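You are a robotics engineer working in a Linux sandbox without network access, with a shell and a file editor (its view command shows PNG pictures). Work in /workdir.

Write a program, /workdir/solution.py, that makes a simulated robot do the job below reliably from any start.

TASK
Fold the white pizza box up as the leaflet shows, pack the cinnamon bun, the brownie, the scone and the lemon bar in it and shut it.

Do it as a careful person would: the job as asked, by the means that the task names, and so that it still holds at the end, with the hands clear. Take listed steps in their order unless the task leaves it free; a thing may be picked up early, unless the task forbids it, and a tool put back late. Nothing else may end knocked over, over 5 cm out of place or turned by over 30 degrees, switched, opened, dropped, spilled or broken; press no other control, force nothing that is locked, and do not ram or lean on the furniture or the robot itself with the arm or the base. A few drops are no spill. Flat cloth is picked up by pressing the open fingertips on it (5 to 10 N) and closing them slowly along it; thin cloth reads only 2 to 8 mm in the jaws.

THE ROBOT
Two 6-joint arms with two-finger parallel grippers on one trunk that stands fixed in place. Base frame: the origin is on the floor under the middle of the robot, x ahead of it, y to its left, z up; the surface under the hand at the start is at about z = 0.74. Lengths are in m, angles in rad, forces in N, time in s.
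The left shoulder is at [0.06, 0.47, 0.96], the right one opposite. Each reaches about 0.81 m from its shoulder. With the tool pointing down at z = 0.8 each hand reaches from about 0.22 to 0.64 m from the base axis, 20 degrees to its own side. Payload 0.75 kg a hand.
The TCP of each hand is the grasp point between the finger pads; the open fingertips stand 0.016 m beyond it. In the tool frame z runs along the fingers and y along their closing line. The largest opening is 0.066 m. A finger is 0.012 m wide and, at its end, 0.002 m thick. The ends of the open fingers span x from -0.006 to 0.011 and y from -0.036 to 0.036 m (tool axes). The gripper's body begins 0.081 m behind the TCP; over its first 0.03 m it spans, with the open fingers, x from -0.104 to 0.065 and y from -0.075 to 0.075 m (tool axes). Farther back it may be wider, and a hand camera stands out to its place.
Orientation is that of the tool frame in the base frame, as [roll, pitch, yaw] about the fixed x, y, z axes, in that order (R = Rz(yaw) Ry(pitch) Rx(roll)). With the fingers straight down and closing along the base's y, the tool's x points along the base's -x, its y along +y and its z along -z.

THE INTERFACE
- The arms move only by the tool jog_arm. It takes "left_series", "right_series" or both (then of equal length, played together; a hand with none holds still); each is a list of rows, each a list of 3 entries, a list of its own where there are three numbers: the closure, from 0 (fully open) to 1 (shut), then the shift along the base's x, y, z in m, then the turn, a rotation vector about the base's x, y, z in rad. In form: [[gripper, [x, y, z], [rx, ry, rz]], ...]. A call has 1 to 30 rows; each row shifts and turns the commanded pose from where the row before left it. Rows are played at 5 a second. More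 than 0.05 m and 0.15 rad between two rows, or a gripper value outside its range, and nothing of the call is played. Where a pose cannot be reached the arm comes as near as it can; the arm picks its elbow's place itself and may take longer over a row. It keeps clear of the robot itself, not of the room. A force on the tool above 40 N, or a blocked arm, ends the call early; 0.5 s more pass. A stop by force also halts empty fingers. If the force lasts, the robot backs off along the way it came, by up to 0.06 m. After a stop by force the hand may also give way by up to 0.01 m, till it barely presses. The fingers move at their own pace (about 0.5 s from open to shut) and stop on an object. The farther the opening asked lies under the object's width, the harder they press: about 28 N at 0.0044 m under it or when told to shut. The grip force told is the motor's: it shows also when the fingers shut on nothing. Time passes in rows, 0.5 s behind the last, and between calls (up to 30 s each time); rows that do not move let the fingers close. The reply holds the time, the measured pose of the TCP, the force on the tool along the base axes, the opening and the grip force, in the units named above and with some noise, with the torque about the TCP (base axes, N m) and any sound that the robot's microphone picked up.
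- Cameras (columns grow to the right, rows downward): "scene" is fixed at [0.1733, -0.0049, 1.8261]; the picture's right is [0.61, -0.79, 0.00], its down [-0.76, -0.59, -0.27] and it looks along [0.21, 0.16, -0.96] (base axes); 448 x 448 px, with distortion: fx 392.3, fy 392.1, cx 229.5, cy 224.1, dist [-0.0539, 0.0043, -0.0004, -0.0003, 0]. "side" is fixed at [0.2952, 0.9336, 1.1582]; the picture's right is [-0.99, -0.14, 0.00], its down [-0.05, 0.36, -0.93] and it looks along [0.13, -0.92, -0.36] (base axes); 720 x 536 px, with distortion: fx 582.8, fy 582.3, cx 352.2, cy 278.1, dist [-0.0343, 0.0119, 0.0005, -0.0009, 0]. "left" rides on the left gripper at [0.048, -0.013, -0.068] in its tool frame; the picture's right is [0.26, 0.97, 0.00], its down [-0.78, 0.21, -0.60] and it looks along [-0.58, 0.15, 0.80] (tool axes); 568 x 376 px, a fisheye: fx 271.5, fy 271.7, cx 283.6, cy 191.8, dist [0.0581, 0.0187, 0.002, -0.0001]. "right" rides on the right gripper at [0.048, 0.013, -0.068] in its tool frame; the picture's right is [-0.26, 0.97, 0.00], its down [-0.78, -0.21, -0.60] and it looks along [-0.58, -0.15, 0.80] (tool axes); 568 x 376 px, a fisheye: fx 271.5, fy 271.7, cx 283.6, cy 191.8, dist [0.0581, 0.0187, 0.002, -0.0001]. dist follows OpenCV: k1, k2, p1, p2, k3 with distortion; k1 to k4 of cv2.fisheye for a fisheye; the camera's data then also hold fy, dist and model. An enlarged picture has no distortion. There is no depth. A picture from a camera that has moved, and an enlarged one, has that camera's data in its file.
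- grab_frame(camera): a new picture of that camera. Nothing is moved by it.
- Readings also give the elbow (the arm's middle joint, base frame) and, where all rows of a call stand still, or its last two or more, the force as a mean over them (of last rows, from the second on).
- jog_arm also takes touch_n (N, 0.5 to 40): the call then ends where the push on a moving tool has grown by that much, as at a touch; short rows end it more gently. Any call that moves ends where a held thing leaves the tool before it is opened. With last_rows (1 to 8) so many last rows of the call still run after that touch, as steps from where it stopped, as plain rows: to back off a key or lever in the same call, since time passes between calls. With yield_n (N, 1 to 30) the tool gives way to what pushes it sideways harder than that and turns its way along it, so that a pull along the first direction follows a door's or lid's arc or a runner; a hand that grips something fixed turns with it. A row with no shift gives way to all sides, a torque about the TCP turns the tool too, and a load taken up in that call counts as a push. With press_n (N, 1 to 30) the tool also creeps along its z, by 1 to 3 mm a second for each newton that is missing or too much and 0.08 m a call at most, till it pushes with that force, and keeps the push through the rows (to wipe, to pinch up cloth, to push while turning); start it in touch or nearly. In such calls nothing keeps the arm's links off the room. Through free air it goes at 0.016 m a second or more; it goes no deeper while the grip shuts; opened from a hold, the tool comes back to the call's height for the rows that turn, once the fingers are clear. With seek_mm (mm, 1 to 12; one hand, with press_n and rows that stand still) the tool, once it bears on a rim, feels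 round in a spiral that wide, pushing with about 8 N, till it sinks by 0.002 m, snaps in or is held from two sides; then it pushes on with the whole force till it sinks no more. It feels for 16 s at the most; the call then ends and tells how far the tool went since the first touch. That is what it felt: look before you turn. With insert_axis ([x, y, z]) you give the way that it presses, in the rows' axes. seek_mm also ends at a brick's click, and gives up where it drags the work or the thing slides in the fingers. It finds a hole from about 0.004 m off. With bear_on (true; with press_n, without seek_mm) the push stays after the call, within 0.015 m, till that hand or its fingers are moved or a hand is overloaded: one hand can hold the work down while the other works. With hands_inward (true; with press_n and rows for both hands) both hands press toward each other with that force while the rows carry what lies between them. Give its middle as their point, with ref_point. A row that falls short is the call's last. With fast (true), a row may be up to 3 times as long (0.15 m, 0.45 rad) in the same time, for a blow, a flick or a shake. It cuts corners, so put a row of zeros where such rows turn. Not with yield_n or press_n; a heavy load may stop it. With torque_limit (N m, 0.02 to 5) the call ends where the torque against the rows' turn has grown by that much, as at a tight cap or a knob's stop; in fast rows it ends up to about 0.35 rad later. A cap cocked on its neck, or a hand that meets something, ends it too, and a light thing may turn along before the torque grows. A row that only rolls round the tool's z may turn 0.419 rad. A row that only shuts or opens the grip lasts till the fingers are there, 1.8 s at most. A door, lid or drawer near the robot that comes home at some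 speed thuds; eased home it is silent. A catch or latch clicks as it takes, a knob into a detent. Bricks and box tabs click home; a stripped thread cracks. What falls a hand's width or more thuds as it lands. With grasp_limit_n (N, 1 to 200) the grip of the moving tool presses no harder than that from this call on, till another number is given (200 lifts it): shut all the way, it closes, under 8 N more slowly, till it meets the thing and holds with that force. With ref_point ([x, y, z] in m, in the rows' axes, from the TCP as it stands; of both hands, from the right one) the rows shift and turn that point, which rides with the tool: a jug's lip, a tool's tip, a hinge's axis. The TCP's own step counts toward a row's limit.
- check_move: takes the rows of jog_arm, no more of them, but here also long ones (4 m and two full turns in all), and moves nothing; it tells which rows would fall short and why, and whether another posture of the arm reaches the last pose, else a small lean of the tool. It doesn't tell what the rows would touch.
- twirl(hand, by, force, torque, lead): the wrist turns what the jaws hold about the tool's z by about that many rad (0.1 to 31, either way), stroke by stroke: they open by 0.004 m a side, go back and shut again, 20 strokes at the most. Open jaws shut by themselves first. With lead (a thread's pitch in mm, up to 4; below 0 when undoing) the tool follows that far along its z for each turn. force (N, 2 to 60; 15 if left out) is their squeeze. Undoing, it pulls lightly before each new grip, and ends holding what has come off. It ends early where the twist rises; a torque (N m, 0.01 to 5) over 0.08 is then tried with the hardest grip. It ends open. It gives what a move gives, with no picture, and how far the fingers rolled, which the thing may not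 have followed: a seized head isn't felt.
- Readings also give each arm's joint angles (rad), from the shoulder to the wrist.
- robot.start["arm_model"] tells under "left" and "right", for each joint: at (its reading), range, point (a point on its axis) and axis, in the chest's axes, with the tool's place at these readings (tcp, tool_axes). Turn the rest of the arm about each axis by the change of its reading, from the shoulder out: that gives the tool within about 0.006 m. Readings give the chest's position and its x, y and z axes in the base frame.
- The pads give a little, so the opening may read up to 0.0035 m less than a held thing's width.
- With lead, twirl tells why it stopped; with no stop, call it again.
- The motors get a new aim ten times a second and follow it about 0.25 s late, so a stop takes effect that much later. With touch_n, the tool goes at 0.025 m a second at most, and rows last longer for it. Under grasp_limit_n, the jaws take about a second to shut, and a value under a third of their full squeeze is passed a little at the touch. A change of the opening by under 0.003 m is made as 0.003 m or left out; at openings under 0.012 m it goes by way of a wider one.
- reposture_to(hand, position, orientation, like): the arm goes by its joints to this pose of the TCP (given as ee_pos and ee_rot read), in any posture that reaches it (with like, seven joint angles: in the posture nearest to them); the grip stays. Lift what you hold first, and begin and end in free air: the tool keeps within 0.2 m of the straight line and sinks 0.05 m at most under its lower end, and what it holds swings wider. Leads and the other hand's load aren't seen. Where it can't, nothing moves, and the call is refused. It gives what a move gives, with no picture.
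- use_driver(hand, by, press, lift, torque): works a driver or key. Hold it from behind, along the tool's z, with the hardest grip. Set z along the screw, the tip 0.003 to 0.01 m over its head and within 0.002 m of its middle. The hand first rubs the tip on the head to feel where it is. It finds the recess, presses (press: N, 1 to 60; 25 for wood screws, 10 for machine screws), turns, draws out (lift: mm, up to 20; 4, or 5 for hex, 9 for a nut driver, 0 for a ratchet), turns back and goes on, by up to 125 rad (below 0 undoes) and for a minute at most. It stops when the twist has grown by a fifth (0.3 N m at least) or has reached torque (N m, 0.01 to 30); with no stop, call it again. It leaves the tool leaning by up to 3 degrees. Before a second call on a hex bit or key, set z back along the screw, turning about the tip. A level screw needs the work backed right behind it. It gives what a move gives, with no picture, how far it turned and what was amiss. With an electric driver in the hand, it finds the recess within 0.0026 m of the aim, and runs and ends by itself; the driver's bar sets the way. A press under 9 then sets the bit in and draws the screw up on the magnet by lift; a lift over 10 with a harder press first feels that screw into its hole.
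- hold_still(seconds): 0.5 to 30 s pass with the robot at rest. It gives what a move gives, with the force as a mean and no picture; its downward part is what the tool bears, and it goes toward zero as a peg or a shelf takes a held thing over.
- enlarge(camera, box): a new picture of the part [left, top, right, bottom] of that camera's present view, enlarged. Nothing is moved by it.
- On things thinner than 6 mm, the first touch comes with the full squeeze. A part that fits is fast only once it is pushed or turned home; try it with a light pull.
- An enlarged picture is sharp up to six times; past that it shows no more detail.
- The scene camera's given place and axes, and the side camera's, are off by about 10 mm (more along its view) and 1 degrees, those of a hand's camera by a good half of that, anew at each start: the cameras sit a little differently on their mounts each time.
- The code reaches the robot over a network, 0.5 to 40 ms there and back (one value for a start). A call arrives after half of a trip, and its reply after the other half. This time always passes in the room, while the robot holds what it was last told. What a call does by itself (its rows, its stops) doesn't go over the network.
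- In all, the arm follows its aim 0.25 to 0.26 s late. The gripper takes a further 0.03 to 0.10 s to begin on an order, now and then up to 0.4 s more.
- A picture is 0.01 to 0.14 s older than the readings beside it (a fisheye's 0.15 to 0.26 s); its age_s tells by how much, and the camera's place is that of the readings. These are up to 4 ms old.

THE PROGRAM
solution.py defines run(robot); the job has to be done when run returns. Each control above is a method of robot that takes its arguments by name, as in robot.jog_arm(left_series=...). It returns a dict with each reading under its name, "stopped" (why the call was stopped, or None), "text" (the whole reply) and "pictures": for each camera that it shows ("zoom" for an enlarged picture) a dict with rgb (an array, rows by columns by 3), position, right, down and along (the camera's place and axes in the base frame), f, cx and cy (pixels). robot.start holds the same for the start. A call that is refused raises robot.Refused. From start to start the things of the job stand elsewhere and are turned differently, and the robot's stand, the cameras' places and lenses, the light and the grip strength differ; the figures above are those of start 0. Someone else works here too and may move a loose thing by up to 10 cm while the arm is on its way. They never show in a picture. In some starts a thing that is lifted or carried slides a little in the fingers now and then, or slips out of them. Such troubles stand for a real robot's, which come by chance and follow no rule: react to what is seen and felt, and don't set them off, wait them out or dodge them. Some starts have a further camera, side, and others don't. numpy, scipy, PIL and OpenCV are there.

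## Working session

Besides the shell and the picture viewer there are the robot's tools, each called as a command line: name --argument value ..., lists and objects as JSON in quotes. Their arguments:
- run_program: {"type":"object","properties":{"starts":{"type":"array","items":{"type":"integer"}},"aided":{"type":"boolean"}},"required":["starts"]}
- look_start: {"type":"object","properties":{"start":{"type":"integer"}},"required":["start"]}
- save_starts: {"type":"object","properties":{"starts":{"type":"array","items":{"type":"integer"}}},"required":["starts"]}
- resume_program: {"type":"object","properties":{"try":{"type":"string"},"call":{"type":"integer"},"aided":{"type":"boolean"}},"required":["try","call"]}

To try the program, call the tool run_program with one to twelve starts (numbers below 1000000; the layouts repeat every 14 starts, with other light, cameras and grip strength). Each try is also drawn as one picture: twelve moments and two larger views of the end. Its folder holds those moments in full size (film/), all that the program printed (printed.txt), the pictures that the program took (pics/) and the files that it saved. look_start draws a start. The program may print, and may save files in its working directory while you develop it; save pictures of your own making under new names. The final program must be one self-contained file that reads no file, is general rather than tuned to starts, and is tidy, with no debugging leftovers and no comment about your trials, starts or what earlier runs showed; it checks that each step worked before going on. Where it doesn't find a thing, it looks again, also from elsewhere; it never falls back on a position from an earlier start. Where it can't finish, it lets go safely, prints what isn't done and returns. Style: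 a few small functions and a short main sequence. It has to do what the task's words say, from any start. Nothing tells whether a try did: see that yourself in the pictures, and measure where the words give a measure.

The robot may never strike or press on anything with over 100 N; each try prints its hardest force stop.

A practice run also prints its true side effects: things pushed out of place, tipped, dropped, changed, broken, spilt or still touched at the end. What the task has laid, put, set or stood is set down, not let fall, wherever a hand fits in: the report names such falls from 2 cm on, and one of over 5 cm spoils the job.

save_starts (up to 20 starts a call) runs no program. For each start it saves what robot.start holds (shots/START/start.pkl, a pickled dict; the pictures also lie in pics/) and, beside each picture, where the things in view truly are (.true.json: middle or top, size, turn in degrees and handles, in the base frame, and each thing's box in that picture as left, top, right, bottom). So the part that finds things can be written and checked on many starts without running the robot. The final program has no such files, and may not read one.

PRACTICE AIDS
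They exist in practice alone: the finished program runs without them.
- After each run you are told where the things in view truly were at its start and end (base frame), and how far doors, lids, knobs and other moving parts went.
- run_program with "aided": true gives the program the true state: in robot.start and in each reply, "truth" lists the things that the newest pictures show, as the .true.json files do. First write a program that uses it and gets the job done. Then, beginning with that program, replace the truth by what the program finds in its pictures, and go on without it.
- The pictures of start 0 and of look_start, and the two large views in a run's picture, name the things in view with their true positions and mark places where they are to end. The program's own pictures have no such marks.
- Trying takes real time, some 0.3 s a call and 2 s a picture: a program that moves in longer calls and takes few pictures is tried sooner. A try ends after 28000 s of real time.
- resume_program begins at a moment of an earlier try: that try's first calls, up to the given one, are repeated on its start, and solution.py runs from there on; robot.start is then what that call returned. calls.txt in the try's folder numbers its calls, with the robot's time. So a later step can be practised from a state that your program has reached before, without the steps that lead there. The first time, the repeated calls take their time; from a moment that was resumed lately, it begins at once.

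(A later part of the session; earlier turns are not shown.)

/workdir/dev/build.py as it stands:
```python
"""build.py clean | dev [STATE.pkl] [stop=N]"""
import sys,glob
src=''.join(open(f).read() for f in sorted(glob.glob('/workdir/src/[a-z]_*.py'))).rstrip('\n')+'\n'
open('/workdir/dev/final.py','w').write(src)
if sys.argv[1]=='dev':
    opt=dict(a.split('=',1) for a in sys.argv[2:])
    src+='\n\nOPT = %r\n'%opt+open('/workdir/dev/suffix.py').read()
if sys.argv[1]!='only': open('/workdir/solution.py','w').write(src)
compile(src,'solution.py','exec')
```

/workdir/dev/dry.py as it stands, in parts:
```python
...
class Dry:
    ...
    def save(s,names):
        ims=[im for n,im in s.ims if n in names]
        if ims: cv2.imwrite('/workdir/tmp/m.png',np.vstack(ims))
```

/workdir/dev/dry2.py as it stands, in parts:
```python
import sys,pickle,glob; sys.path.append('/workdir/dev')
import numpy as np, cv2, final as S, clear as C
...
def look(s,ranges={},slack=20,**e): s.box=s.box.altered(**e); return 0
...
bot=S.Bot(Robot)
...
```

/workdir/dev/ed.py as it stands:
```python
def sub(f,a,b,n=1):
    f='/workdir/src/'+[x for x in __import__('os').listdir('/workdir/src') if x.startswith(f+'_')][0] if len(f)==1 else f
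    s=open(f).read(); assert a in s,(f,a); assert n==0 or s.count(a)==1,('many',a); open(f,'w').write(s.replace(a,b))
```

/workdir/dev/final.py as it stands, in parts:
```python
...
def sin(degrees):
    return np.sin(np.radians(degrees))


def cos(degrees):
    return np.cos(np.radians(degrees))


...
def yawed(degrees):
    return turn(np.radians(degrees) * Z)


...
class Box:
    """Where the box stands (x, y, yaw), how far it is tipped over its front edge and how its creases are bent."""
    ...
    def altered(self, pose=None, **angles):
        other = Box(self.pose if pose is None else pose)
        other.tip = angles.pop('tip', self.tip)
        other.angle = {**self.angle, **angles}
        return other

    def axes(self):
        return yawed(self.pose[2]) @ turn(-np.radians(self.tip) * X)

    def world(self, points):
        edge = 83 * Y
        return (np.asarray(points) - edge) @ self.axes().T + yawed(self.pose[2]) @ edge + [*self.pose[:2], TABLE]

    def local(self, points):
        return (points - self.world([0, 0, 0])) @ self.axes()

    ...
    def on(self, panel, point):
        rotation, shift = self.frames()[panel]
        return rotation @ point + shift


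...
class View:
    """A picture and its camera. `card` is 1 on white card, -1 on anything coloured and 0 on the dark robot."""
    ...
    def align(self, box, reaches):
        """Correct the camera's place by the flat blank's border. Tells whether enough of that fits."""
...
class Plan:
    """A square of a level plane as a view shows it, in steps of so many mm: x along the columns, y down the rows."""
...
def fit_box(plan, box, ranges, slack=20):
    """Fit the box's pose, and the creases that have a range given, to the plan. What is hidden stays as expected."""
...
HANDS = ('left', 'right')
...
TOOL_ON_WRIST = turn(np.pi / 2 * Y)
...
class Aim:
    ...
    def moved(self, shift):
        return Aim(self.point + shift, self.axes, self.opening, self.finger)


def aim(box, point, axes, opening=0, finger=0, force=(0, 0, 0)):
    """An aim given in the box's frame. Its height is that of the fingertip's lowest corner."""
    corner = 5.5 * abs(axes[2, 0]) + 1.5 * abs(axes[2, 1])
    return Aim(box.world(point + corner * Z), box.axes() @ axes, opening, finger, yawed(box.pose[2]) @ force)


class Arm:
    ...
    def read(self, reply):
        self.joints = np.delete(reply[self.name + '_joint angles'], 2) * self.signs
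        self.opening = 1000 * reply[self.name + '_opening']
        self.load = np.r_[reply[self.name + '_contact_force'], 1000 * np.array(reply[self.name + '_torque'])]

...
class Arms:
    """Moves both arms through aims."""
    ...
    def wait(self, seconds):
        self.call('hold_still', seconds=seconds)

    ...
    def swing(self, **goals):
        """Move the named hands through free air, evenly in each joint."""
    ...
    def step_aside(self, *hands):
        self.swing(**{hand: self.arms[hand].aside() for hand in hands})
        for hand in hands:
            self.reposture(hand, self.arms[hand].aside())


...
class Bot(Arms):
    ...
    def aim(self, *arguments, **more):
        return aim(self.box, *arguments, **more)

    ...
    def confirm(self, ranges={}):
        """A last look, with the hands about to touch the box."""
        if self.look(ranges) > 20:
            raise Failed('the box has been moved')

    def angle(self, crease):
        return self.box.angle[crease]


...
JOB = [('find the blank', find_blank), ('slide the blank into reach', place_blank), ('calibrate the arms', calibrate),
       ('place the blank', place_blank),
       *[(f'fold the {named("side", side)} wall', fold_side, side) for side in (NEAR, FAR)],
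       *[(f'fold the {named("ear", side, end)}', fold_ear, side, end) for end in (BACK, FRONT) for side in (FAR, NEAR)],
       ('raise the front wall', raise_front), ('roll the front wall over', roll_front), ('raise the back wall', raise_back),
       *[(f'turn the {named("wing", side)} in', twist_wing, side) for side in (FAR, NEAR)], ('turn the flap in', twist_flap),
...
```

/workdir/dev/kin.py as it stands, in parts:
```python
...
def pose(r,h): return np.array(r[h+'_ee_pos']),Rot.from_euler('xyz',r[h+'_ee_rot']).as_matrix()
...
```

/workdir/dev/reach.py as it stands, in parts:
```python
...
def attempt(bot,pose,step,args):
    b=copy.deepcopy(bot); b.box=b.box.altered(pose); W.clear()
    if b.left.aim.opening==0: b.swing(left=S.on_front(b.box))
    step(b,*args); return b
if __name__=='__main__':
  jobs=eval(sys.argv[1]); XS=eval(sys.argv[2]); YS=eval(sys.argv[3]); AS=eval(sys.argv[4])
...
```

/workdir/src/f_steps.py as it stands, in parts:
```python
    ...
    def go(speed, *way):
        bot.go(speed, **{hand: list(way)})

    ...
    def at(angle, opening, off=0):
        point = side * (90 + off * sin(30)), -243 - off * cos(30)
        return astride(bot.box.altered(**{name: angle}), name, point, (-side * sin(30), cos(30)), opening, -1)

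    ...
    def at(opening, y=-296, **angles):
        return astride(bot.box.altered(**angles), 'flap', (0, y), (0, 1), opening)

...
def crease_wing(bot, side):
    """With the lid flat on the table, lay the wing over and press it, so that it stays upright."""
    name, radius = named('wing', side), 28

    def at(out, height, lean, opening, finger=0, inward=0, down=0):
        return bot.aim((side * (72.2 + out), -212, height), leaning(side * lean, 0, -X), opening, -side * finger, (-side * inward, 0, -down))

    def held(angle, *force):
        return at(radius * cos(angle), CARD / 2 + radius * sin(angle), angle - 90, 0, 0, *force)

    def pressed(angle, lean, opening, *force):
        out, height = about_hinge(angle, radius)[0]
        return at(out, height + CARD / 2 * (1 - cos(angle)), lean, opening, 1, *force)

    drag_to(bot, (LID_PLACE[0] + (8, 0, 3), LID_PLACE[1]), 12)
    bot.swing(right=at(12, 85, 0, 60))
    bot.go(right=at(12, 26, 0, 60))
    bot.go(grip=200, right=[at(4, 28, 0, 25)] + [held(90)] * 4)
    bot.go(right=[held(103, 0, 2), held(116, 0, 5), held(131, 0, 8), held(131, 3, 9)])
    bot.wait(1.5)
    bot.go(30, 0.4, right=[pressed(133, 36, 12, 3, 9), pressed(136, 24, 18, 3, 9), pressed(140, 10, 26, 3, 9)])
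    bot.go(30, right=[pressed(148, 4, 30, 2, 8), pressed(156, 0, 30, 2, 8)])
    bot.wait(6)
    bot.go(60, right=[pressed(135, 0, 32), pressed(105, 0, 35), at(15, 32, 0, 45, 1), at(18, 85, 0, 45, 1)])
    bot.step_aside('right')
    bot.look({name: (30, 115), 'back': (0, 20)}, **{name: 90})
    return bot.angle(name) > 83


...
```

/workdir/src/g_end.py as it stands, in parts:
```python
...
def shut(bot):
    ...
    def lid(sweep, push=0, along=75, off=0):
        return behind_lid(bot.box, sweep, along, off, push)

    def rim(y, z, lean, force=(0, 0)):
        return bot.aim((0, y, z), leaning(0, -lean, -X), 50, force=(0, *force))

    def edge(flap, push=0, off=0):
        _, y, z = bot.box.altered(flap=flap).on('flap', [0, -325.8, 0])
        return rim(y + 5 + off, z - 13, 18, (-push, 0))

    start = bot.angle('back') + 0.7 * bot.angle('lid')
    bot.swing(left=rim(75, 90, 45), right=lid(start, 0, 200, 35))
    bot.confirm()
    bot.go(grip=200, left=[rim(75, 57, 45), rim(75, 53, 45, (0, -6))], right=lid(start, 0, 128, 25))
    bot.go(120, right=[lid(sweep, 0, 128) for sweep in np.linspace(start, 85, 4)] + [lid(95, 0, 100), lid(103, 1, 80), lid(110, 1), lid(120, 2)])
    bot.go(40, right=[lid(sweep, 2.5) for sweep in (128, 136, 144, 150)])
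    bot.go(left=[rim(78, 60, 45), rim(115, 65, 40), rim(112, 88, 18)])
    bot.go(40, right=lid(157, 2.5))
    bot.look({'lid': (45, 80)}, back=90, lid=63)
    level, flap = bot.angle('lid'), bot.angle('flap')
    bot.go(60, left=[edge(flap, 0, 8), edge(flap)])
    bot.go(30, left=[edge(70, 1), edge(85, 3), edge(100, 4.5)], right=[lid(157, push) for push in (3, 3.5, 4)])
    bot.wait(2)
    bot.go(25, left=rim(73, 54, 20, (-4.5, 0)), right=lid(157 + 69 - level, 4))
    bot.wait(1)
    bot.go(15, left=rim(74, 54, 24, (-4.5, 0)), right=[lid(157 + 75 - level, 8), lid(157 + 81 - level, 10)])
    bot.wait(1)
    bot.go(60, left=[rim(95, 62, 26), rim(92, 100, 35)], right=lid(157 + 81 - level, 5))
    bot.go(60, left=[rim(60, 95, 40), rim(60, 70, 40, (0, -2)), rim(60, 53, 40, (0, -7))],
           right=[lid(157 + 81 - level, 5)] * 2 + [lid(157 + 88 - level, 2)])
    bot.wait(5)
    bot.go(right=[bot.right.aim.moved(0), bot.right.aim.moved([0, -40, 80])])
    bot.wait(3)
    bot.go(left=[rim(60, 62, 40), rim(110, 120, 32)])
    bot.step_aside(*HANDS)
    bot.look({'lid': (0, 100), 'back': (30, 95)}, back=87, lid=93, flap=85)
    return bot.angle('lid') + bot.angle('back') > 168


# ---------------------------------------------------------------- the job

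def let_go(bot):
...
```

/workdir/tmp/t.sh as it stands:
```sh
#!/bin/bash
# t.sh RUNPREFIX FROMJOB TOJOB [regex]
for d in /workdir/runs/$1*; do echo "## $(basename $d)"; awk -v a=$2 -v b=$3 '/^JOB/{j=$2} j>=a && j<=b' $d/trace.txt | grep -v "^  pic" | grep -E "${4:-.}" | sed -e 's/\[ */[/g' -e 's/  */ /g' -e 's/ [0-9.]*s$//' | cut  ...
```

```bash
cd /workdir && tmp/t.sh 063_start35 17 17 | cut -c1-130 | head -32;  tmp/t.sh 063_start41 23 23 | cut -c1-130 | head -30; for r in runs/06[23]*; do echo $r $(grep -E "^  L" $r/trace.txt | grep -oE " (FW|NW|flap)=[0-9]+/[0-9?]+" | tr -d '\n'); done
```

```text
## 063_start35
JOB 17 crease the near wing call 324
c325 674s crease_wing:1185 | r e[2 1 -2] F[3 2 -1] o59.8
c326 675s crease_wing:1186 | r e[-1 -3 -3] F[-2 -1 -2] o59.8
c327 677s crease_wing:1187 | r e[-1 0 -2] F[4 2 -1] o2.0
c328 679s crease_wing:1188 | r e[2 -1 -3] F[8 1 -4] o2.0
c329 681s crease_wing:1189 | l e[0 -3 -1] F[1 -1 -6] o8.4 | r e[3 -1 -2] F[6 1 -3] o2.0
c330 684s crease_wing:1190 | r e[-2 -4 -3] F[-2 -3 0] o26.4
c331 685s crease_wing:1191 | r e[-5 -4 -3] F[-2 -2 1] o30.8
c332 691s crease_wing:1192 | l e[0 -2 -1] F[0 0 -7] o8.6 | r e[-4 -4 -3] F[-1 -1 3] o30.8
c333 694s crease_wing:1193 | r e[2 1 2] F[0 1 2] o45.3
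c334 699s crease_wing:1194 | r e[-1 0 1] F[-2 0 -2] o45.3
c335 700s reposture:546 | r e[-1 0 -1] F[0 -2 -2] o45.3
 L68 [411.8 -61.9 -0.1] moved [7. 1.1 3.8] mis 0.04 err [-0.2 -0.9 -0.1] back=5/6 NW=74/?
 !! not yet
c337 706s crease_wing:1185 | r e[1 1 -1] F[3 3 -1] o60.3
c338 708s crease_wing:1186 | r e[-2 -2 -1] F[0 0 -1] o60.3
c339 710s crease_wing:1187 | r e[-2 2 -1] F[4 1 -1] o2.0
c340 712s crease_wing:1188 | r e[3 -1 -4] F[7 3 -2] o2.0
c341 714s crease_wing:1189 | l e[1 -1 -1] F[-1 1 -6] o8.8 | r e[4 -1 -3] F[6 2 -1] o2.0
c342 716s crease_wing:1190 | r e[-3 -3 -3] F[-1 -2 -1] o27.1
c343 717s crease_wing:1191 | r e[-4 -3 -4] F[-1 -2 1] o30.8
c344 723s crease_wing:1192 | l e[2 0 -2] F[0 -1 -6] o9.0 | r e[-4 -3 -4] F[0 -1 1] o30.4
c345 726s crease_wing:1193 | r e[2 2 3] F[0 0 3] o45.5
c346 731s crease_wing:1194 | r e[-1 1 1] F[-2 0 -1] o45.5
c347 732s reposture:546 | r e[-1 0 -1] F[1 -1 -1] o45.5
 L69 [414.7 -60.3 0.7] moved [2.8 1.6 0.8] mis 0.04 err [-0.3 -0.3 -0.3] back=5/7 NW=76/?
 !! not yet
c349 736s drag_to:1095 | l e[0 0 1] F[3 -6 -1] o8.4
c350 737s drag_to:1097 | l e[-2 1 -2] F[-1 1 -10] o8.4
 L70 [407. -68.5 -1.3] moved [2. 1.5 0.7] mis 0.04 err [0. -0.5 -0.3]
c352 742s crease_wing:1185 | r e[1 2 0] F[2 2 -2] o60.5
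## 063_start41
JOB 23 shut the lid call 421
c422 853s shut:1301 | l e[-8 28 46] F[4 -3 -2] o49.2 | r e[-19 -8 30] F[2 -1 -2] o0.0
c423 855s shut:1301 | l e[1 0 0] F[5 -2 -2] o49.2 | r e[1 1 1] F[3 0 -1] o0.0
 L96 [390.1 25.6 -1.1] moved [-0.5 0.1 0.3] mis 0.04 err [2.1 0.6 0.9]
c425 858s shut:1303 | l e[-1 0 3] F[3 -6 -18] o49.2 | r e[0 0 -1] F[3 1 -2] o0.0
c426 861s shut:1304 | r e[1 -4 -3] F[4 7 -2] o0.0
c427 863s shut:1305 | r e[1 -4 -3] F[5 8 -2] o0.0
c428 865s shut:1306 | l e[1 0 -1] F[5 -5 0] o49.2
c429 866s shut:1307 | r e[1 -3 -3] F[5 8 -2] o0.0
 L97 [393. 26.4 -1.6] moved [2.9 0.8 -0.5] mis 0.18 err [5. 1.4 0.4] lid=71/67
c431 869s shut:1310 | l e[0 -1 0] F[5 -3 0] o49.2
c432 870s shut:1311 | l e[4 1 0] F[4 -9 1] o49.4 | r e[3 -7 -6] F[-1 2 -8] o0.0
c433 873s shut:1312 | l e[5 1 0] F[4 -9 0] o49.4 | r e[3 -7 -7] F[-2 1 -8] o0.0
c434 874s shut:1313 | l e[1 -1 0] F[-5 2 4] o49.4 | r e[2 -6 -5] F[-5 -4 -2] o0.0
c435 875s shut:1314 | l e[0 0 -1] F[-6 1 3] o49.6 | r e[1 -6 -6] F[-4 -3 0] o0.0
c436 877s shut:1315 | l e[-2 1 -3] F[-7 1 6] o49.6 | r e[3 -6 4] F[8 14 -19] o0.0
c437 879s shut:1316 | l e[-1 2 -3] F[-6 1 6] o49.6 | r e[3 -6 4] F[8 15 -19] o0.0
c438 880s shut:1317 | l e[-1 1 0] F[-5 3 2] o49.2 | r e[1 -2 4] F[4 5 -1] o0.0
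c439 883s shut:1318 | l e[1 0 8] F[5 -8 -22] o49.0 | r e[1 -2 -1] F[5 8 0] o0.0
c440 888s shut:1320 | l e[2 1 7] F[3 -6 -21] o49.2 | r e[1 -1 -2] F[1 3 1] o0.0
c441 890s shut:1321 | r e[-3 1 0] F[-5 -8 0] o0.0
c442 894s shut:1322 | l e[2 1 6] F[3 -7 -21] o49.2 | r e[-3 0 0] F[-5 -6 0] o0.0
c443 896s shut:1323 | l e[0 -1 0] F[-3 2 2] o49.2
c444 901s shut:1324 | l e[8 -11 -2] F[-2 0 -2] o49.2 | r e[10 8 4] F[-2 0 -2] o0.0
c445 902s shut:1324 | l e[-1 0 1] F[-3 1 -2] o49.2 | r e[-2 0 0] F[-2 -1 -2] o0.0
c446 903s reposture:546 | l e[-1 1 -1] F[0 -1 -1] o49.2
c447 904s reposture:546 | r e[-1 1 -2] F[0 -1 0] o0.0
 L98 [393.7 11.2 -0.8] moved [0.7 -15.2 0.8] mis 0.10 err [2.7 -0.8 0.2] back=87/? lid=7/54
 !! not yet
runs/062_start28 FW=62/? NW=66/? flap=56/? FW=92/? NW=86/?
runs/062_start29 FW=62/? NW=62/? flap=57/? FW=90/? NW=84/?
runs/062_start30 FW=65/? NW=62/? flap=55/? FW=90/? NW=87/? flap=85/1 flap=85/1 flap=85/1 flap=85/1
runs/062_start31 FW=63/? NW=64/? flap=56/? FW=94/? NW=90/?
runs/063_start32 FW=63/? NW=64/? flap=57/? FW=98/? NW=87/?
runs/063_start33 FW=64/? NW=63/? flap=57/? FW=98/? NW=87/?
runs/063_start34 FW=64/? NW=62/? flap=56/? FW=96/? NW=86/?
runs/063_start35 FW=63/? NW=64/? flap=57/? FW=92/? NW=74/? NW=76/? NW=79/?
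runs/063_start39 FW=65/? NW=63/? flap=57/? FW=93/? NW=88/?
runs/063_start41 FW=65/? NW=62/? flap=57/? FW=98/? NW=87/? flap=85/48 flap=85/48 flap=85/48
runs/063_start42
runs/063_start44 FW=64/? NW=63/? flap=55/? FW=94/? NW=87/?
```

```bash
cd /workdir && cat > dev/pic.py <<'E'
"""pic.py RUN:idx ... -> tmp/m.png raw pictures (zoomed) with overlay plans below"""
import sys,pickle,glob,cv2,numpy as np
sys.path.append('/workdir/dev'); import final as S
class U(pickle.Unpickler):
    def persistent_load(s,n): return getattr(S,n)
def load(run,i): return U(open(glob.glob('/workdir/runs/%s*'%run)[0]+'/p%03d.pkl'%i,'rb')).load()
if __name__=='__main__':
    ims=[]
    for a in sys.argv[2:]:
        run,i=a.split(':'); d=load(run,int(i)); W=int(sys.argv[1])
        z=glob.glob('/workdir/runs/%s*/z%03d.png'%(run,int(i)))
        im=cv2.imread(z[0]) if z else np.ascontiguousarray(np.asarray(d['p']['rgb'])[...,::-1])
        im=cv2.resize(im,(W,W),interpolation=cv2.INTER_CUBIC); cv2.putText(im,a,(5,18),0,0.55,(0,255,255),1); ims.append(im)
    n=max(1,1300//W); ims+=[ims[0]*0]*(-len(ims)%n if len(ims)>n else 0)
    cv2.imwrite('/workdir/tmp/m.png',np.vstack([np.hstack(ims[k:k+n]) for k in range(0,len(ims),n)]))
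E
grep -h "lid=" runs/063_start3[2349]/trace.txt runs/063_start44/trace.txt | cut -c1-120; python3 dev/pic.py 640 063_start41:97 063_start41:98
```

```text
  L98 [391.7  24.9   1.2] moved [ 1.2  0.7 -0.1] mis 0.01 err [-2.3 -0.1  0.2]  lid=69/66 0.9s
  L99 [390.9  18.5   1. ] moved [-0.8 -6.4 -0.2] mis 0.01 err [-3.1 -1.5  0. ]  back=92/? lid=93/? 1.7s
  L95 [384.4  25.9   0.3] moved [ 0.   0.8 -0.1] mis 0.08 err [ 4.4 -0.1 -0.7]  lid=69/66 1.3s
  L96 [383.   19.9   0.1] moved [-1.4 -6.  -0.3] mis 0.05 err [ 3.  -1.1  0.1]  back=90/? lid=95/? 1.7s
  L96 [392.1  24.5   0.1] moved [0.2 0.4 0.1] mis 0.04 err [ 2.1 -1.5  0.1]  lid=68/66 1.1s
  L97 [391.2  18.6   0.1] moved [-0.9 -5.9  0. ] mis 0.02 err [ 2.2 -1.4  0.1]  back=93/? lid=93/? 1.4s
  L97 [387.3  25.5   1.2] moved [1.1 0.  0.3] mis 0.08 err [ 4.3 -4.5  0.2]  lid=69/67 1.0s
  L98 [386.3  19.4   1. ] moved [-1.  -6.1 -0.3] mis 0.06 err [ 4.3 -4.6 -0. ]  back=88/? lid=98/? 1.7s
  L99 [384.8  24.    1.2] moved [0.5 0.3 0.4] mis 0.02 err [-1.2  3.   0.2]  lid=68/66 1.0s
  L100 [383.   18.9   0.8] moved [-1.8 -5.  -0.3] mis 0.01 err [-2.   2.9 -0.2]  back=87/? lid=98/? 1.7s
```

View /workdir/tmp/m.png

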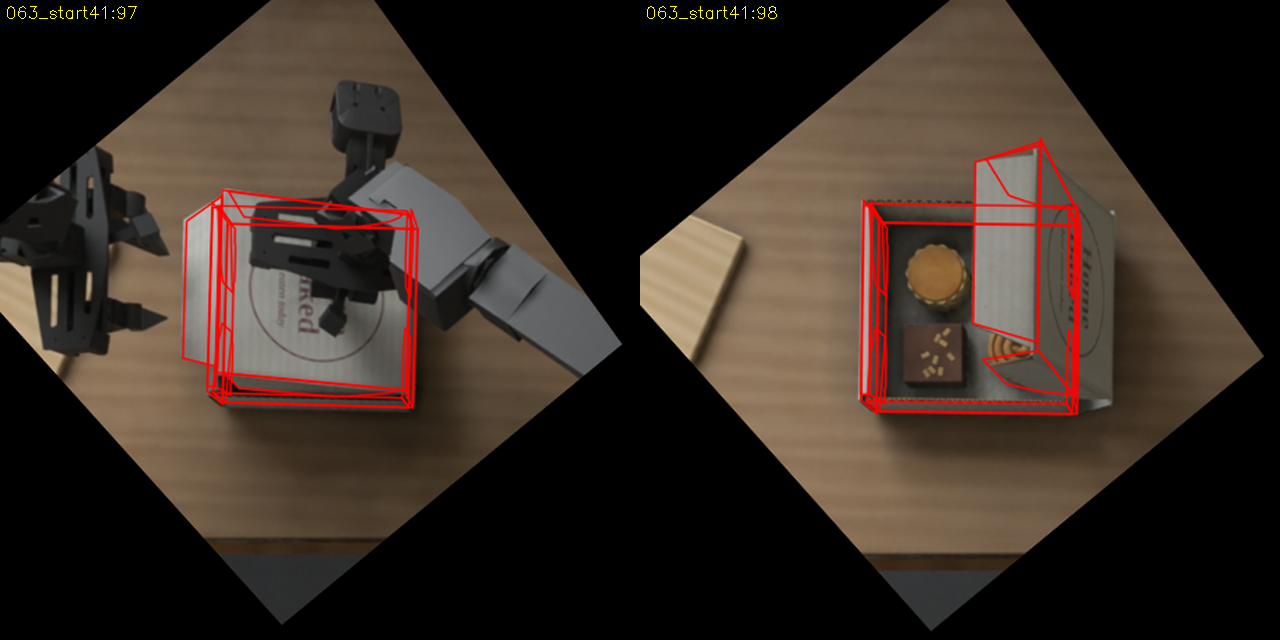

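```bash
cd /workdir && python3 - <<'E'
import sys; sys.path.append('dev')
from ed import sub
sub('e','''def fit_arms(bot, shots):''','''def place_camera(view, box):
    """Correct a hand camera's place by the flat blank: roughly by its area, then by its border."""
    seen = fit_box(Plan(view, box.world([0, -70, 0]), 380, 4), box, {}, 70)
    spin = yawed(box.pose[2] - seen.pose[2])
    view.eye, view.axes = box.world([0, 0, 0]) + spin @ (view.eye - seen.world([0, 0, 0])), spin @ view.axes
    return view.align(box, (50, 25, 12, 6, 3, 2))


def fit_arms(bot, shots):''')
sub('e',"if view.align(bot.box, (50, 25, 12, 6, 3, 2)):","if place_camera(view, bot.box):")
E
python3 dev/build.py only; cat > tmp/al.py <<'E'
import sys,glob,re,time; sys.path.append('/workdir/dev')
from pic import *
np.set_printoptions(linewidth=220,suppress=True,precision=0)
for d in sys.argv[1:]:
    idx=[int(m[1]) for m in re.finditer(r'pic (\d+) call \d+ (left|right) calibrate',open(glob.glob('/workdir/runs/%s*/trace.txt'%d)[0]).read())][:20]
    a=b=''; t=0
    for i in idx:
        p=load(d,i); v=S.View(p['p']); a+='.#'[int(v.align(p['box'],(50,25,12,6,3,2)))]; e=v.eye
        v=S.View(p['p']); t0=time.time(); ok=S.place_camera(v,p['box']); t+=time.time()-t0; b+='.#'[int(ok)] if not(ok and a[-1]=='#' and np.linalg.norm(v.eye-e)>2) else '!'
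    print(d,a,b,'%.1fs'%(t/len(idx)))
E
python3 tmp/al.py 063_start42 063_start41 063_start39 063_start35 063_start34 062_start28 062_start29 062_start30
```

```text
063_start42 .#...##.##......#.## #.#########.######## 0.8s
063_start41 ######.#########.### ######.############# 0.8s
063_start39 #################### #################### 0.8s
063_start35 #################### #################### 0.8s
063_start34 #################### ###################. 0.8s
062_start28 ##...############### #################### 0.8s
062_start29 ################### ################### 0.8s
062_start30 #################### #################### 0.9s
```

```bash
cd /workdir && python3 - <<'E'
import sys; sys.path.append('dev')
from ed import sub
sub('f','''    bot.swing(right=at(12, 85, 0, 60))
    bot.go(right=at(12, 26, 0, 60))
    bot.go(grip=200, right=[at(4, 28, 0, 25)] + [held(90)] * 4)
    bot.go(right=[held(103, 0, 2), held(116, 0, 5), held(131, 0, 8), held(131, 3, 9)])
    bot.wait(1.5)
    bot.go(30, 0.4, right=[pressed(133, 36, 12, 3, 9), pressed(136, 24, 18, 3, 9), pressed(140, 10, 26, 3, 9)])
    bot.go(30, right=[pressed(148, 4, 30, 2, 8), pressed(156, 0, 30, 2, 8)])
    bot.wait(6)
''','''    bot.swing(right=at(12, 95, 0, 60))
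    bot.confirm()
    raised = 130 * sin(bot.angle('back')) * Z
    bot.go(right=at(12, 26, 0, 60).moved(raised))
    bot.go(grip=200, right=[at(4, 28, 0, 25).moved(raised)] + [held(90).moved(raised)] * 4)
    bot.go(right=[held(90, 0, 2), held(103, 0, 4), held(116, 0, 6), held(131, 0, 8), held(131, 2, 9)])
    bot.look(back=0, **{name: 131})
    bot.go(30, 0.4, right=[pressed(133, 36, 12, 2, 9), pressed(136, 24, 18, 2, 9), pressed(140, 10, 26, 2, 9)])
    bot.look(**{name: 138})
    bot.go(30, right=[pressed(148, 4, 30, 2, 9), pressed(157, 0, 30, 2, 9)])
    bot.wait(6)
''')
s=open('src/g_end.py').read()
a=s.index('    def edge(flap'); b=s.index('# ---------------------------------------------------------------- the job')
new='''    def edge(flap, push=0, off=0):
        _, y, z = bot.box.altered(flap=flap).on('flap', [0, -325.8, 0])
        return rim(y + 5 + off, z + np.interp(flap, (15, 50), (2, -13)), 18, (-push, 0))

    start, flap = bot.angle('back') + 0.7 * bot.angle('lid'), min(bot.angle('flap'), 60)
    bot.swing(left=rim(75, 90, 45), right=lid(start, 0, 200, 35))
    bot.confirm()
    bot.go(grip=200, left=[rim(75, 57, 45), rim(75, 53, 45, (0, -6))], right=lid(start, 0, 128, 25))
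    up = [lid(sweep, 0, 128) for sweep in np.linspace(start, max(start, 85), 4)]
    bot.go(120, right=up + [lid(95, 0, 100), lid(103, 1, 80), lid(110, 1), lid(120, 2)])
    bot.go(40, right=[lid(sweep, 2.5) for sweep in (128, 136, 144, 150)])
    bot.go(left=[rim(78, 60, 45), rim(120, 65, 40), rim(122, 88, 18)])
    bot.go(40, right=lid(157, 2.5))
    bot.look(back=90, lid=67, flap=flap)
    bot.go(60, left=[edge(flap, 0, 14), edge(flap), edge((flap + 70) / 2)])
    bot.go(30, left=[edge(70, 1), edge(85, 3), edge(100, 4.5)], right=[lid(157, push) for push in (3, 3.5, 4)])
    bot.wait(1)
    bot.look(flap=98)
    bot.go(25, left=rim(73, 54, 20, (-4.5, 0)), right=lid(159, 4))
    bot.wait(1)
    bot.go(15, left=rim(74, 54, 24, (-4.5, 0)), right=[lid(164, 8), lid(170, 10)])
    bot.wait(1)
    bot.go(60, left=[rim(95, 62, 26), rim(92, 100, 35)], right=lid(170, 5))
    bot.look(lid=83, flap=85)
    bot.go(60, left=[rim(60, 95, 40), rim(60, 70, 40, (0, -2)), rim(60, 53, 40, (0, -7))], right=[lid(170, 5)] * 2 + [lid(177, 2)])
    bot.wait(5)
    bot.go(right=[bot.right.aim.moved(0), bot.right.aim.moved([0, -40, 80])])
    bot.wait(3)
    bot.go(left=[rim(60, 62, 40), rim(110, 120, 32)])
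    bot.step_aside(*HANDS)
    bot.look({'lid': (45, 100), 'back': (40, 93), 'flap': (0, 90)}, 30, back=87, lid=93)
    return bot.angle('lid') + bot.angle('back') > 168


'''
open('src/g_end.py','w').write(s[:a]+new+s[b:])
E
python3 dev/build.py dev; python3 dev/dry2.py 3 2>&1 | tail -7 | cut -c1-150; tmp/t.sh 063_start3 23 23 "shut:13(0[6-9]|1[0-9])|L" | cut -c1-110 | head -50
```

```text
fold the near side wall    True [ 403. -132.    0.] 32s 7:rail/platform:950
raise the front wall       True [400. -75.   0.] 36s 12:f-/fish:1034
roll the front wall over   True [400. -75.   0.] 41s 13:f-/fish:1048
turn the flap in           True [400. -75.   0.] 24s 0:swr1173:f+/flap
   JUMP right [ 0.5  0.4  2.1 -0.8  0.3 -0.3] [ 0.6  0.4  2.2 -1.5  0.3  0.4]
   JUMP right [ 0.6  0.4  2.2 -1.5  0.3  0.4] [ 0.6  0.5  2.2 -2.   0.4  1. ]
total 702.8
## 063_start32
 L97 [390.6 24.2 1.3] moved [-0.1 -0.1 0.3] mis 0.01 err [-3.4 -0.8 0.3]
c434 858s shut:1306 | l e[0 -1 2] F[4 -4 -1] o48.8
c435 859s shut:1307 | r e[3 -3 -2] F[5 7 -2] o0.0
 L98 [391.7 24.9 1.2] moved [1.2 0.7 -0.1] mis 0.01 err [-2.3 -0.1 0.2] lid=69/66
c437 861s shut:1310 | l e[1 1 1] F[4 -4 -1] o48.8
c438 863s shut:1311 | l e[2 3 -1] F[5 -12 -2] o48.8 | r e[3 -4 -2] F[0 2 -9] o0.0
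c439 865s shut:1312 | l e[2 2 0] F[5 -11 -2] o48.8 | r e[3 -4 -2] F[0 2 -9] o0.0
c440 866s shut:1313 | l e[2 3 1] F[-6 0 2] o48.8 | r e[3 -4 -2] F[6 10 -6] o0.0
c441 868s shut:1314 | l e[2 3 1] F[-6 2 4] o48.8 | r e[3 -5 -2] F[6 9 -6] o0.0
c442 869s shut:1315 | l e[-2 -5 3] F[-3 3 2] o48.8 | r e[1 -9 -14] F[4 7 -4] o0.0
c443 871s shut:1316 | l e[-3 -5 2] F[-4 3 2] o48.8 | r e[1 -9 -15] F[4 6 -4] o0.0
c444 873s shut:1317 | l e[-1 -1 0] F[-4 3 3] o48.8 | r e[-1 -2 -7] F[-2 0 4] o0.0
c445 875s shut:1318 | l e[-4 1 0] F[5 -5 -16] o48.8 | r e[1 0 -2] F[5 7 -1] o0.0
 L99 [390.9 18.5 1. ] moved [-0.8 -6.4 -0.2] mis 0.01 err [-3.1 -1.5 0. ] back=92/? lid=93/?
## 063_start33
 L94 [384.4 25.1 0.4] moved [0.3 -0.1 -0. ] mis 0.04 err [4.4 -0.9 -0.6]
c425 854s shut:1306 | l e[3 1 0] F[3 -4 -1] o49.3
c426 856s shut:1307 | r e[3 -3 -1] F[4 7 -1] o0.0
 L95 [384.4 25.9 0.3] moved [0. 0.8 -0.1] mis 0.08 err [4.4 -0.1 -0.7] lid=69/66
c428 858s shut:1310 | l e[1 1 0] F[3 -4 -1] o49.3
c429 860s shut:1311 | l e[3 5 -1] F[6 -12 -4] o49.0 | r e[3 -5 -1] F[-1 4 -8] o0.0
c430 862s shut:1312 | l e[2 3 0] F[5 -12 -3] o49.3 | r e[3 -5 -2] F[1 5 -8] o0.0
c431 863s shut:1313 | l e[3 3 0] F[-6 -1 2] o49.6 | r e[3 -5 -2] F[-5 -2 -4] o0.0
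c432 864s shut:1314 | l e[3 3 1] F[-4 1 2] o49.6 | r e[3 -6 -1] F[-5 -4 -3] o0.0
c433 866s shut:1315 | l e[-3 -5 3] F[-4 2 2] o49.3 | r e[0 -10 -15] F[3 6 -3] o0.0
c434 868s shut:1316 | l e[-3 -5 3] F[-4 3 2] o49.3 | r e[1 -10 -15] F[3 7 -2] o0.0
c435 869s shut:1317 | l e[-2 0 -1] F[-4 4 2] o49.3 | r e[-1 -1 -6] F[-4 -5 2] o0.0
c436 872s shut:1318 | l e[-5 2 -2] F[3 -6 -17] o49.3 | r e[1 -3 -2] F[5 7 -1] o0.0
 L96 [383. 19.9 0.1] moved [-1.4 -6. -0.3] mis 0.05 err [3. -1.1 0.1] back=90/? lid=95/?
## 063_start34
 L95 [391.9 24.2 -0. ] moved [-0.3 -0.1 0.2] mis 0.04 err [2.9 -1.8 -0. ]
c429 874s shut:1306 | l e[0 -1 0] F[3 -3 -2] o48.9
c430 875s shut:1307 | r e[4 -3 -2] F[3 5 -2] o0.0
 L96 [392.1 24.5 0.1] moved [0.2 0.4 0.1] mis 0.04 err [2.1 -1.5 0.1] lid=68/66
c432 877s shut:1310 | l e[-1 0 -1] F[4 -4 0] o49.2
c433 879s shut:1311 | l e[0 1 -1] F[4 -8 1] o48.9 | r e[4 -4 -3] F[0 2 -10] o0.0
c434 882s shut:1312 | l e[0 0 -2] F[4 -8 0] o49.2 | r e[4 -4 -3] F[-1 2 -10] o0.0
c435 882s shut:1313 | l e[1 0 2] F[-2 -4 -11] o49.2 | r e[3 -5 -2] F[7 11 -7] o0.0
c436 884s shut:1314 | l e[0 1 1] F[-1 -4 -9] o49.2 | r e[4 -5 -1] F[6 11 -6] o0.0
c437 886s shut:1315 | l e[-3 -5 2] F[-4 3 2] o48.9 | r e[3 -9 -14] F[3 6 -4] o0.0
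c438 887s shut:1316 | l e[-4 -5 2] F[-3 3 2] o48.9 | r e[2 -9 -15] F[2 6 -4] o0.0
c439 889s shut:1317 | l e[-4 0 1] F[-3 3 2] o48.9 | r e[-1 -2 -8] F[-2 -2 2] o0.0
c440 891s shut:1318 | l e[-3 1 0] F[1 -2 -15] o48.6 | r e[1 -2 -3] F[5 7 -1] o0.0
 L97 [391.2 18.6 0.1] moved [-0.9 -5.9 0. ] mis 0.02 err [2.2 -1.4 0.1] back=93/? lid=93/?
## 063_start35
## 063_start39
 L96 [386.2 25.5 1. ] moved [0.1 0.2 0.1] mis 0.02 err [3.2 -4.5 -0. ]
c427 862s shut:1306 | l e[0 0 -1] F[4 -3 0] o49.1
c428 863s shut:1307 | r e[4 -3 -3] F[4 6 -2] o0.0
```

```bash
cd /workdir && for n in 8 9 10; do python3 dev/dry2.py $n 2>&1 | cut -c1-220 | grep -v "^   left\|^   right" & done; wait; python3 -c "
import cv2,numpy as np
ims=[cv2.imread('tmp/room%d.png'%n) for n in (8,9,10,1)]
ims=[cv2.resize(i,None,fx=1.8,fy=1.8,interpolation=cv2.INTER_CUBIC) for i in ims]
cv2.imwrite('tmp/m.png',np.vstack([np.hstack(ims[:2]),np.hstack(ims[2:])]))"
```

```text
   place [ 383. -152.   -9.]
   place [370. -60.  12.]
   place [385.  30.   0.]
slide the blank into reach FAILED the right hand cannot reach [ 353. -134.  831.] @[('place_blank', 1360), ('slide', 841)] [ 362.9 -121.9  -39.5] 1s
total 1.0
   place [423. -62.  -9.]
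   place [430. -60. -15.]
   place [360.  85. -15.]
slide the blank into reach FAILED the right hand cannot reach [ 377. -197.  744.] @[('place_blank', 1360), ('slide', 855)] [423. -62.  -9.] 12s
total 12.2
   place [ 393. -142.   -9.]
   place [ 370. -130.   -6.]
   place [375.  20.   3.]
fold the near side wall    True [ 393. -142.   -9.] 32s -5:rail/platform:950
fold the near back ear     True [ 393. -142.   -9.] 35s 10:rail/platform:987
fold the far front ear     FAILED the left hand cannot reach [417. -80. 759.] @[('fold_ear', 996), ('go', 979)] [ 370. -130.   -6.] 25s
total 270.2
```

View /workdir/tmp/m.png

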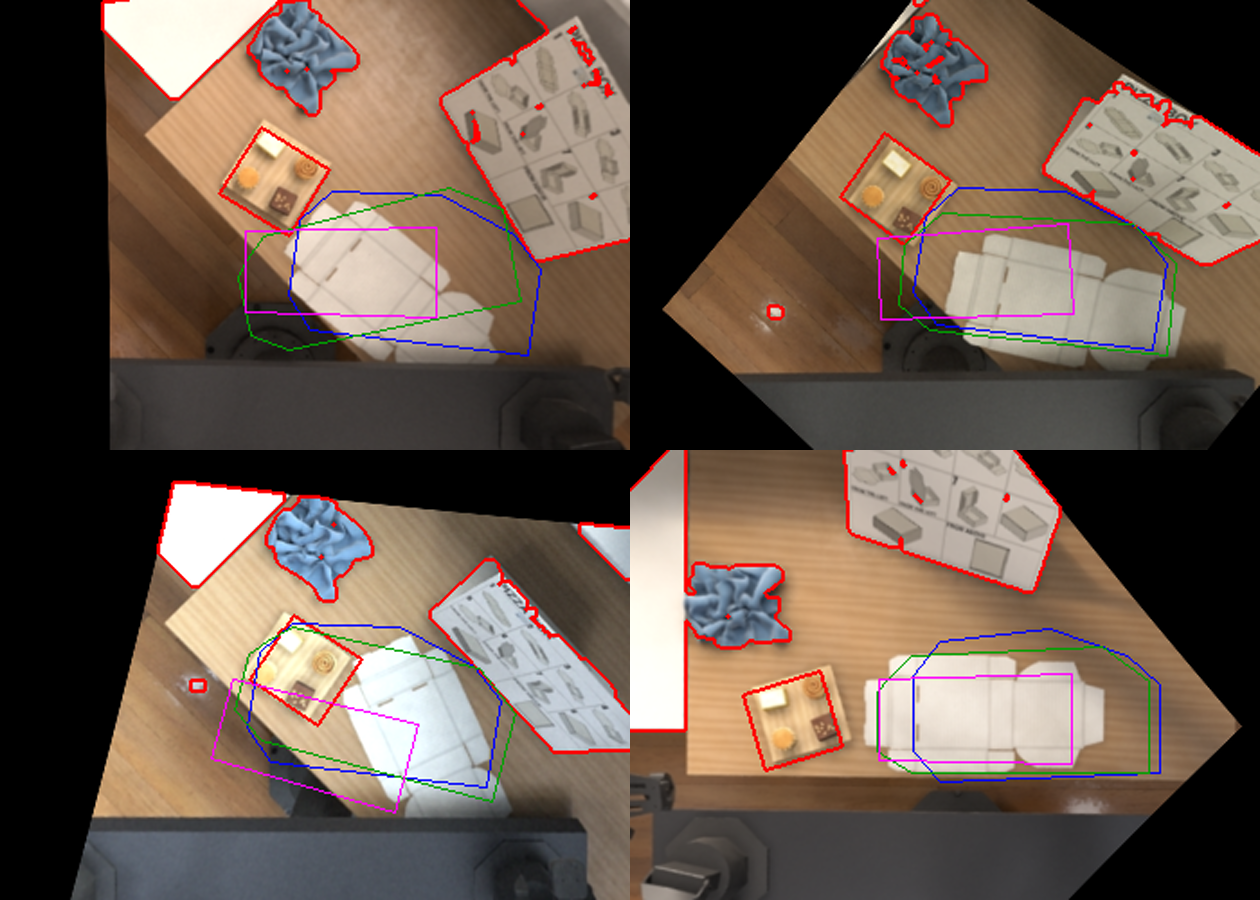

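```bash
cd /workdir && cat > dev/feas.py <<'E'
"""feasible box poses per job: margins of reach; saves tmp/feas.pkl"""
import sys,pickle,copy,itertools; sys.path.append('/workdir/dev')
import numpy as np, final as S, reach as R
REC=[]
def play(s,steps,grip=None,carrying=False):
    sw=sys._getframe(1).f_code.co_name=='swing'
    for k,st in enumerate(steps):
        for h,(q,g) in st.items():
            if (k==len(steps)-1 or (not sw and k%4==0)) and g.point[2]<1020: REC.append((h,g))
    R.play(s,steps)
S.Arms.play=play
def record():
    bot=R.bot; out={}
    for k,(what,step,*args) in enumerate(S.JOB):
        if k<4: continue
        step=R.pack if step is S.pack else step
        pose=[403,-132,0] if k<8 else [400,-75,0] if k<12 else [400,-70,-3] if k<19 else [390,20,0]
        REC.clear(); bot=R.attempt(bot,pose,step,args); b=S.Box(pose)
        out[k]=[(h,b.local(g.tcp()),b.axes().T@g.axes) for h,g in REC]
    return out
def margins(h,P,A,poses,err=np.zeros(6)):
    """vectorised IK over poses; returns min margins: span(mm), elbow, roll, platform, pitch"""
    a=R.bot.arms[h]; c,s=S.cos(poses[:,2]),S.sin(poses[:,2]); B=np.zeros((len(poses),3,3)); B[:,0,0]=B[:,1,1]=c; B[:,1,0]=s; B[:,0,1]=-s; B[:,2,2]=1
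    tcp=B@P+np.c_[poses[:,:2],np.full(len(poses),740)]; ax=B@A; w=tcp-a.shoulder-ax[:,:,2]*S.HAND; span=np.linalg.norm(w,axis=1); sp=np.minimum(span,605)
    waist=np.arctan2(w[:,1],w[:,0]); lift=np.arccos(w[:,2]/span)-np.arccos((S.UPPER_ARM**2+sp**2-300**2)/(2*S.UPPER_ARM*sp))-S.CROOK
    el=np.arccos((sp**2-S.UPPER_ARM**2-300**2)/(2*S.UPPER_ARM*300))+S.CROOK
    F=S.Rotation.from_euler('ZY',np.c_[waist,lift+el-np.pi/2]).as_matrix(); rest=F.transpose(0,2,1)@ax@S.TOOL_ON_WRIST.T
    q3=np.arctan2(rest[:,1,0],-rest[:,2,0]); q4=np.arccos(np.clip(rest[:,0,0],-1,1)); q5=np.arctan2(rest[:,0,1],rest[:,0,2])
    C=R.CORN@ax.transpose(0,2,1)+tcp[:,None]; dx,dz=C[...,0]-200,C[...,2]-833
    plat=np.where((dx<0)&(dz<0),np.maximum(dx,dz),np.hypot(np.maximum(dx,0),np.maximum(dz,0))).min(1)
    return np.c_[602-span,3.05-np.maximum(abs(q5),abs(q3)),1.2217-lift,plat,q4,2.199-q4]
def job_margins(aims,poses): 
    M={h:np.min([margins(h,P,A,poses) for hh,P,A in aims if hh==h] or [np.full((len(poses),6),99.)],axis=0) for h in S.HANDS}; return M
def code(M):
    out=np.full(len(M['left']),'.')
    for h in S.HANDS:
        m=M[h]
        out[m[:,4]<0.2]='s'
    for h in S.HANDS:
        m=M[h]; out[m[:,3]<3]='P'; out[(m[:,1]<0.15)|(m[:,5]<0.05)]='w'; out[(m[:,0]<8)|(m[:,2]<0.04)]=h[0].upper()
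    return out
if __name__=='__main__':
    rec=record(); groups=eval(sys.argv[1]); XS,YS,AS=map(eval,sys.argv[2:5])
    poses=np.array([[x,y,a] for y in YS for a in AS for x in XS],float)
    for g in groups:
        c=code(job_margins([a for k in g for a in rec[k]],poses)).reshape(len(YS),len(AS),len(XS))
        print(g,[S.JOB[k][0] for k in g][0],'yaws',list(AS),'x',list(XS))
        for y,row in zip(YS,c): print('%5d'%y,*[''.join(r) for r in row])
E
python3 dev/feas.py "[[4],[5],[6,7],[8,9],[10,11]]" "range(360,441,10)" "range(-180,-39,20)" "range(-30,13,6)"
```

```text
[4] fold the near side wall yaws [-30, -24, -18, -12, -6, 0, 6, 12] x [360, 370, 380, 390, 400, 410, 420, 430, 440]
 -180 wwwwwwwww wwwwwwwww wwwwwwwww wwwwwLLLL wPPPPLLLL PPPPLLLLL PPPP.LLLL PPPP..LLL
 -160 wwwwwwwww wwwwwwwww wwwwwwwww wwwwwLLLL wPPPPLLLL PPPP.LLLL PPPP...LL PPPP.....
 -140 wwwwwwwww wwwwwwwww wwwwwwwww wwwwwwLLL wwPPPLLLL PPPP...LL PPPP..... PPPP.....
 -120 wwwwwwwww wwwwwwwww wwwwwwwww wwwwwwwLL wwPPP..LL PPPP..... PPPP..... PPPP.....
 -100 wwwwwwwww wwwwwwwww wwwwwwwww wwwwwwwLL wwPPP.... PPPP..... PPPP..... PPPP.....
  -80 wwwwwwwww wwwwwwwww wwwwwwwww wwwwwwww. wwwPP.... PPPP..... PPPP..... PPPP.....
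  -60 wwwwwwwww wwwwwwwww wwwwwwwww wwwwwwwww wwwPP.... PPPP..... PPPP..... PPPP.....
  -40 wwwwwwwww wwwwwwwww wwwwwwwww wwwwwwwww wwwwP.... PPPP..... PPPP..... PPPP.....
[5] fold the far side wall yaws [-30, -24, -18, -12, -6, 0, 6, 12] x [360, 370, 380, 390, 400, 410, 420, 430, 440]
 -180 LLLLLLLLL LLLLLLLLL LLLLLLLLL LLLLLLLLL .LLLLLLLL ....LLLLL P.....LLL PP.....LL
 -160 LLLLLLLLL LLLLLLLLL LLLLLLLLL .LLLLLLLL ....LLLLL ......LLL P........ PPss....R
 -140 LLLLLLLLL LLLLLLLLL LLLLLLLLL ...LLLLLL ......LLL ........L P.......R PPss...RR
 -120 LLLLLLLLL LLLLLLLLL ..LLLLLLL .....LLLL ........L ........R P......RR PPss.RRRR
 -100 LLLLLLLLL .LLLLLLLL ....LLLLL .......LL ......... .......RR P.....RRR PPs.RRRRR
  -80 LLLLLLLLL ...LLLLLL ......LLL ........L ........R ......RRR P...RRRRR PP.RRRRRR
  -60 ..LLLLLLL .....LLLL .......LL ........R ......RRR .....RRRR P..RRRRRR PRRRRRRRR
  -40 ...LLLLLL ......LLL ......... .......RR .....RRRR ...RRRRRR PRRRRRRRR RRRRRRRRR
[6, 7] fold the far back ear yaws [-30, -24, -18, -12, -6, 0, 6, 12] x [360, 370, 380, 390, 400, 410, 420, 430, 440]
 -180 wwwwwwwLL wLLLLLLLL LLLLLLLLL LLLLLLLLL ..LLLLLLL ....LLLLL ......LLL .......LL
 -160 wwwwwwwww wwwLLLLLL LLLLLLLLL ...LLLLLL .....LLLL .......LL ........L .........
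 -140 wwwwwwwww wwwwLLLLL ...LLLLLL .....LLLL .......LL ......... ......... .........
 -120 wwwwwwwww wwwwwwLLL .....LLLL .......LL ......... ......... ......... .........
 -100 wwwwwwwww wwwwwwwLL w......LL ......... ......... ......... ......... .........
  -80 wwwwwwwww wwwwwwwww ww....... ......... ......... ......... ......... .........
  -60 wwwwwwwww wwwwwwwww wwww..... ......... ......... ......... ......... .........
  -40 wwwwwwwww wwwwwwwww wwwww.... ......... ......... ......... ......... ........R
[8, 9] fold the far front ear yaws [-30, -24, -18, -12, -6, 0, 6, 12] x [360, 370, 380, 390, 400, 410, 420, 430, 440]
 -180 LLLLLLLLL LLLLLLLLL LLLLLLLLL LLLLLLLLL LLLLLLLLL LLLLLLLLL LLLLLLLLL LLLLLLLLL
 -160 LLLLLLLLL LLLLLLLLL LLLLLLLLL LLLLLLLLL LLLLLLLLL LLLLLLLLL LLLLLLLLL PPPLLLLLL
 -140 LLLLLLLLL LLLLLLLLL LLLLLLLLL LLLLLLLLL LLLLLLLLL PLLLLLLLL PPPLLLLLL PPPP.LLLL
 -120 LLLLLLLLL LLLLLLLLL LLLLLLLLL LLLLLLLLL .LLLLLLLL P..LLLLLL PPP..LLLL PPPP...LL
 -100 LLLLLLLLL LLLLLLLLL LLLLLLLLL LLLLLLLLL ...LLLLLL P....LLLL PPP....LL PPPP.....
  -80 wwLLLLLLL LLLLLLLLL LLLLLLLLL ...LLLLLL .....LLLL P......LL PPP...... PPPP.....
  -60 wwwwLLLLL LLLLLLLLL ..LLLLLLL .....LLLL .......LL P........ PPP...... PPPP.....
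  -40 wwwwwwwLL .LLLLLLLL ....LLLLL ......LLL ........L P........ PPP...... PPPPs....
[10, 11] raise the front wall yaws [-30, -24, -18, -12, -6, 0, 6, 12] x [360, 370, 380, 390, 400, 410, 420, 430, 440]
 -180 wwwwwwwww wwwwwwwww wwwwLLLLL LLLLLLLLL LLLLLLLLL LLLLLLLLL LLLLLLLLL LLLLLLLLL
 -160 wwwwwwwww wwwwwwwww wwwwwLLLL LLLLLLLLL LLLLLLLLL LLLLLLLLL LLLLLLLLL LLLLLLLLL
 -140 wwwwwwwww wwwwwwwww wwwwwwLLL wLLLLLLLL LLLLLLLLL LLLLLLLLL LLLLLLLLL LLLLLLLLL
 -120 wwwwwwwww wwwwwwwww wwwwwwwLL wwLLLLLLL LLLLLLLLL LLLLLLLLL LLLLLLLLL LLLLLLLLL
 -100 wwwwwwwww wwwwwwwww wwwwwwwwL ww.LLLLLL ...LLLLLL ...LLLLLL ..LLLLLLL ..LLLLLLL
  -80 wwwwwwwww wwwwwwwww wwwwwwwww www....LL .......LL ......LLL ......LLL s....LLLL
  -60 wwwwwwwww wwwwwwwww wwwwwwwww wwww..... ......... ......... ......... ss.......
  -40 wwwwwwwww wwwwwwwww wwwwwwwww wwwww.... ......... ......... ......... sss......
```

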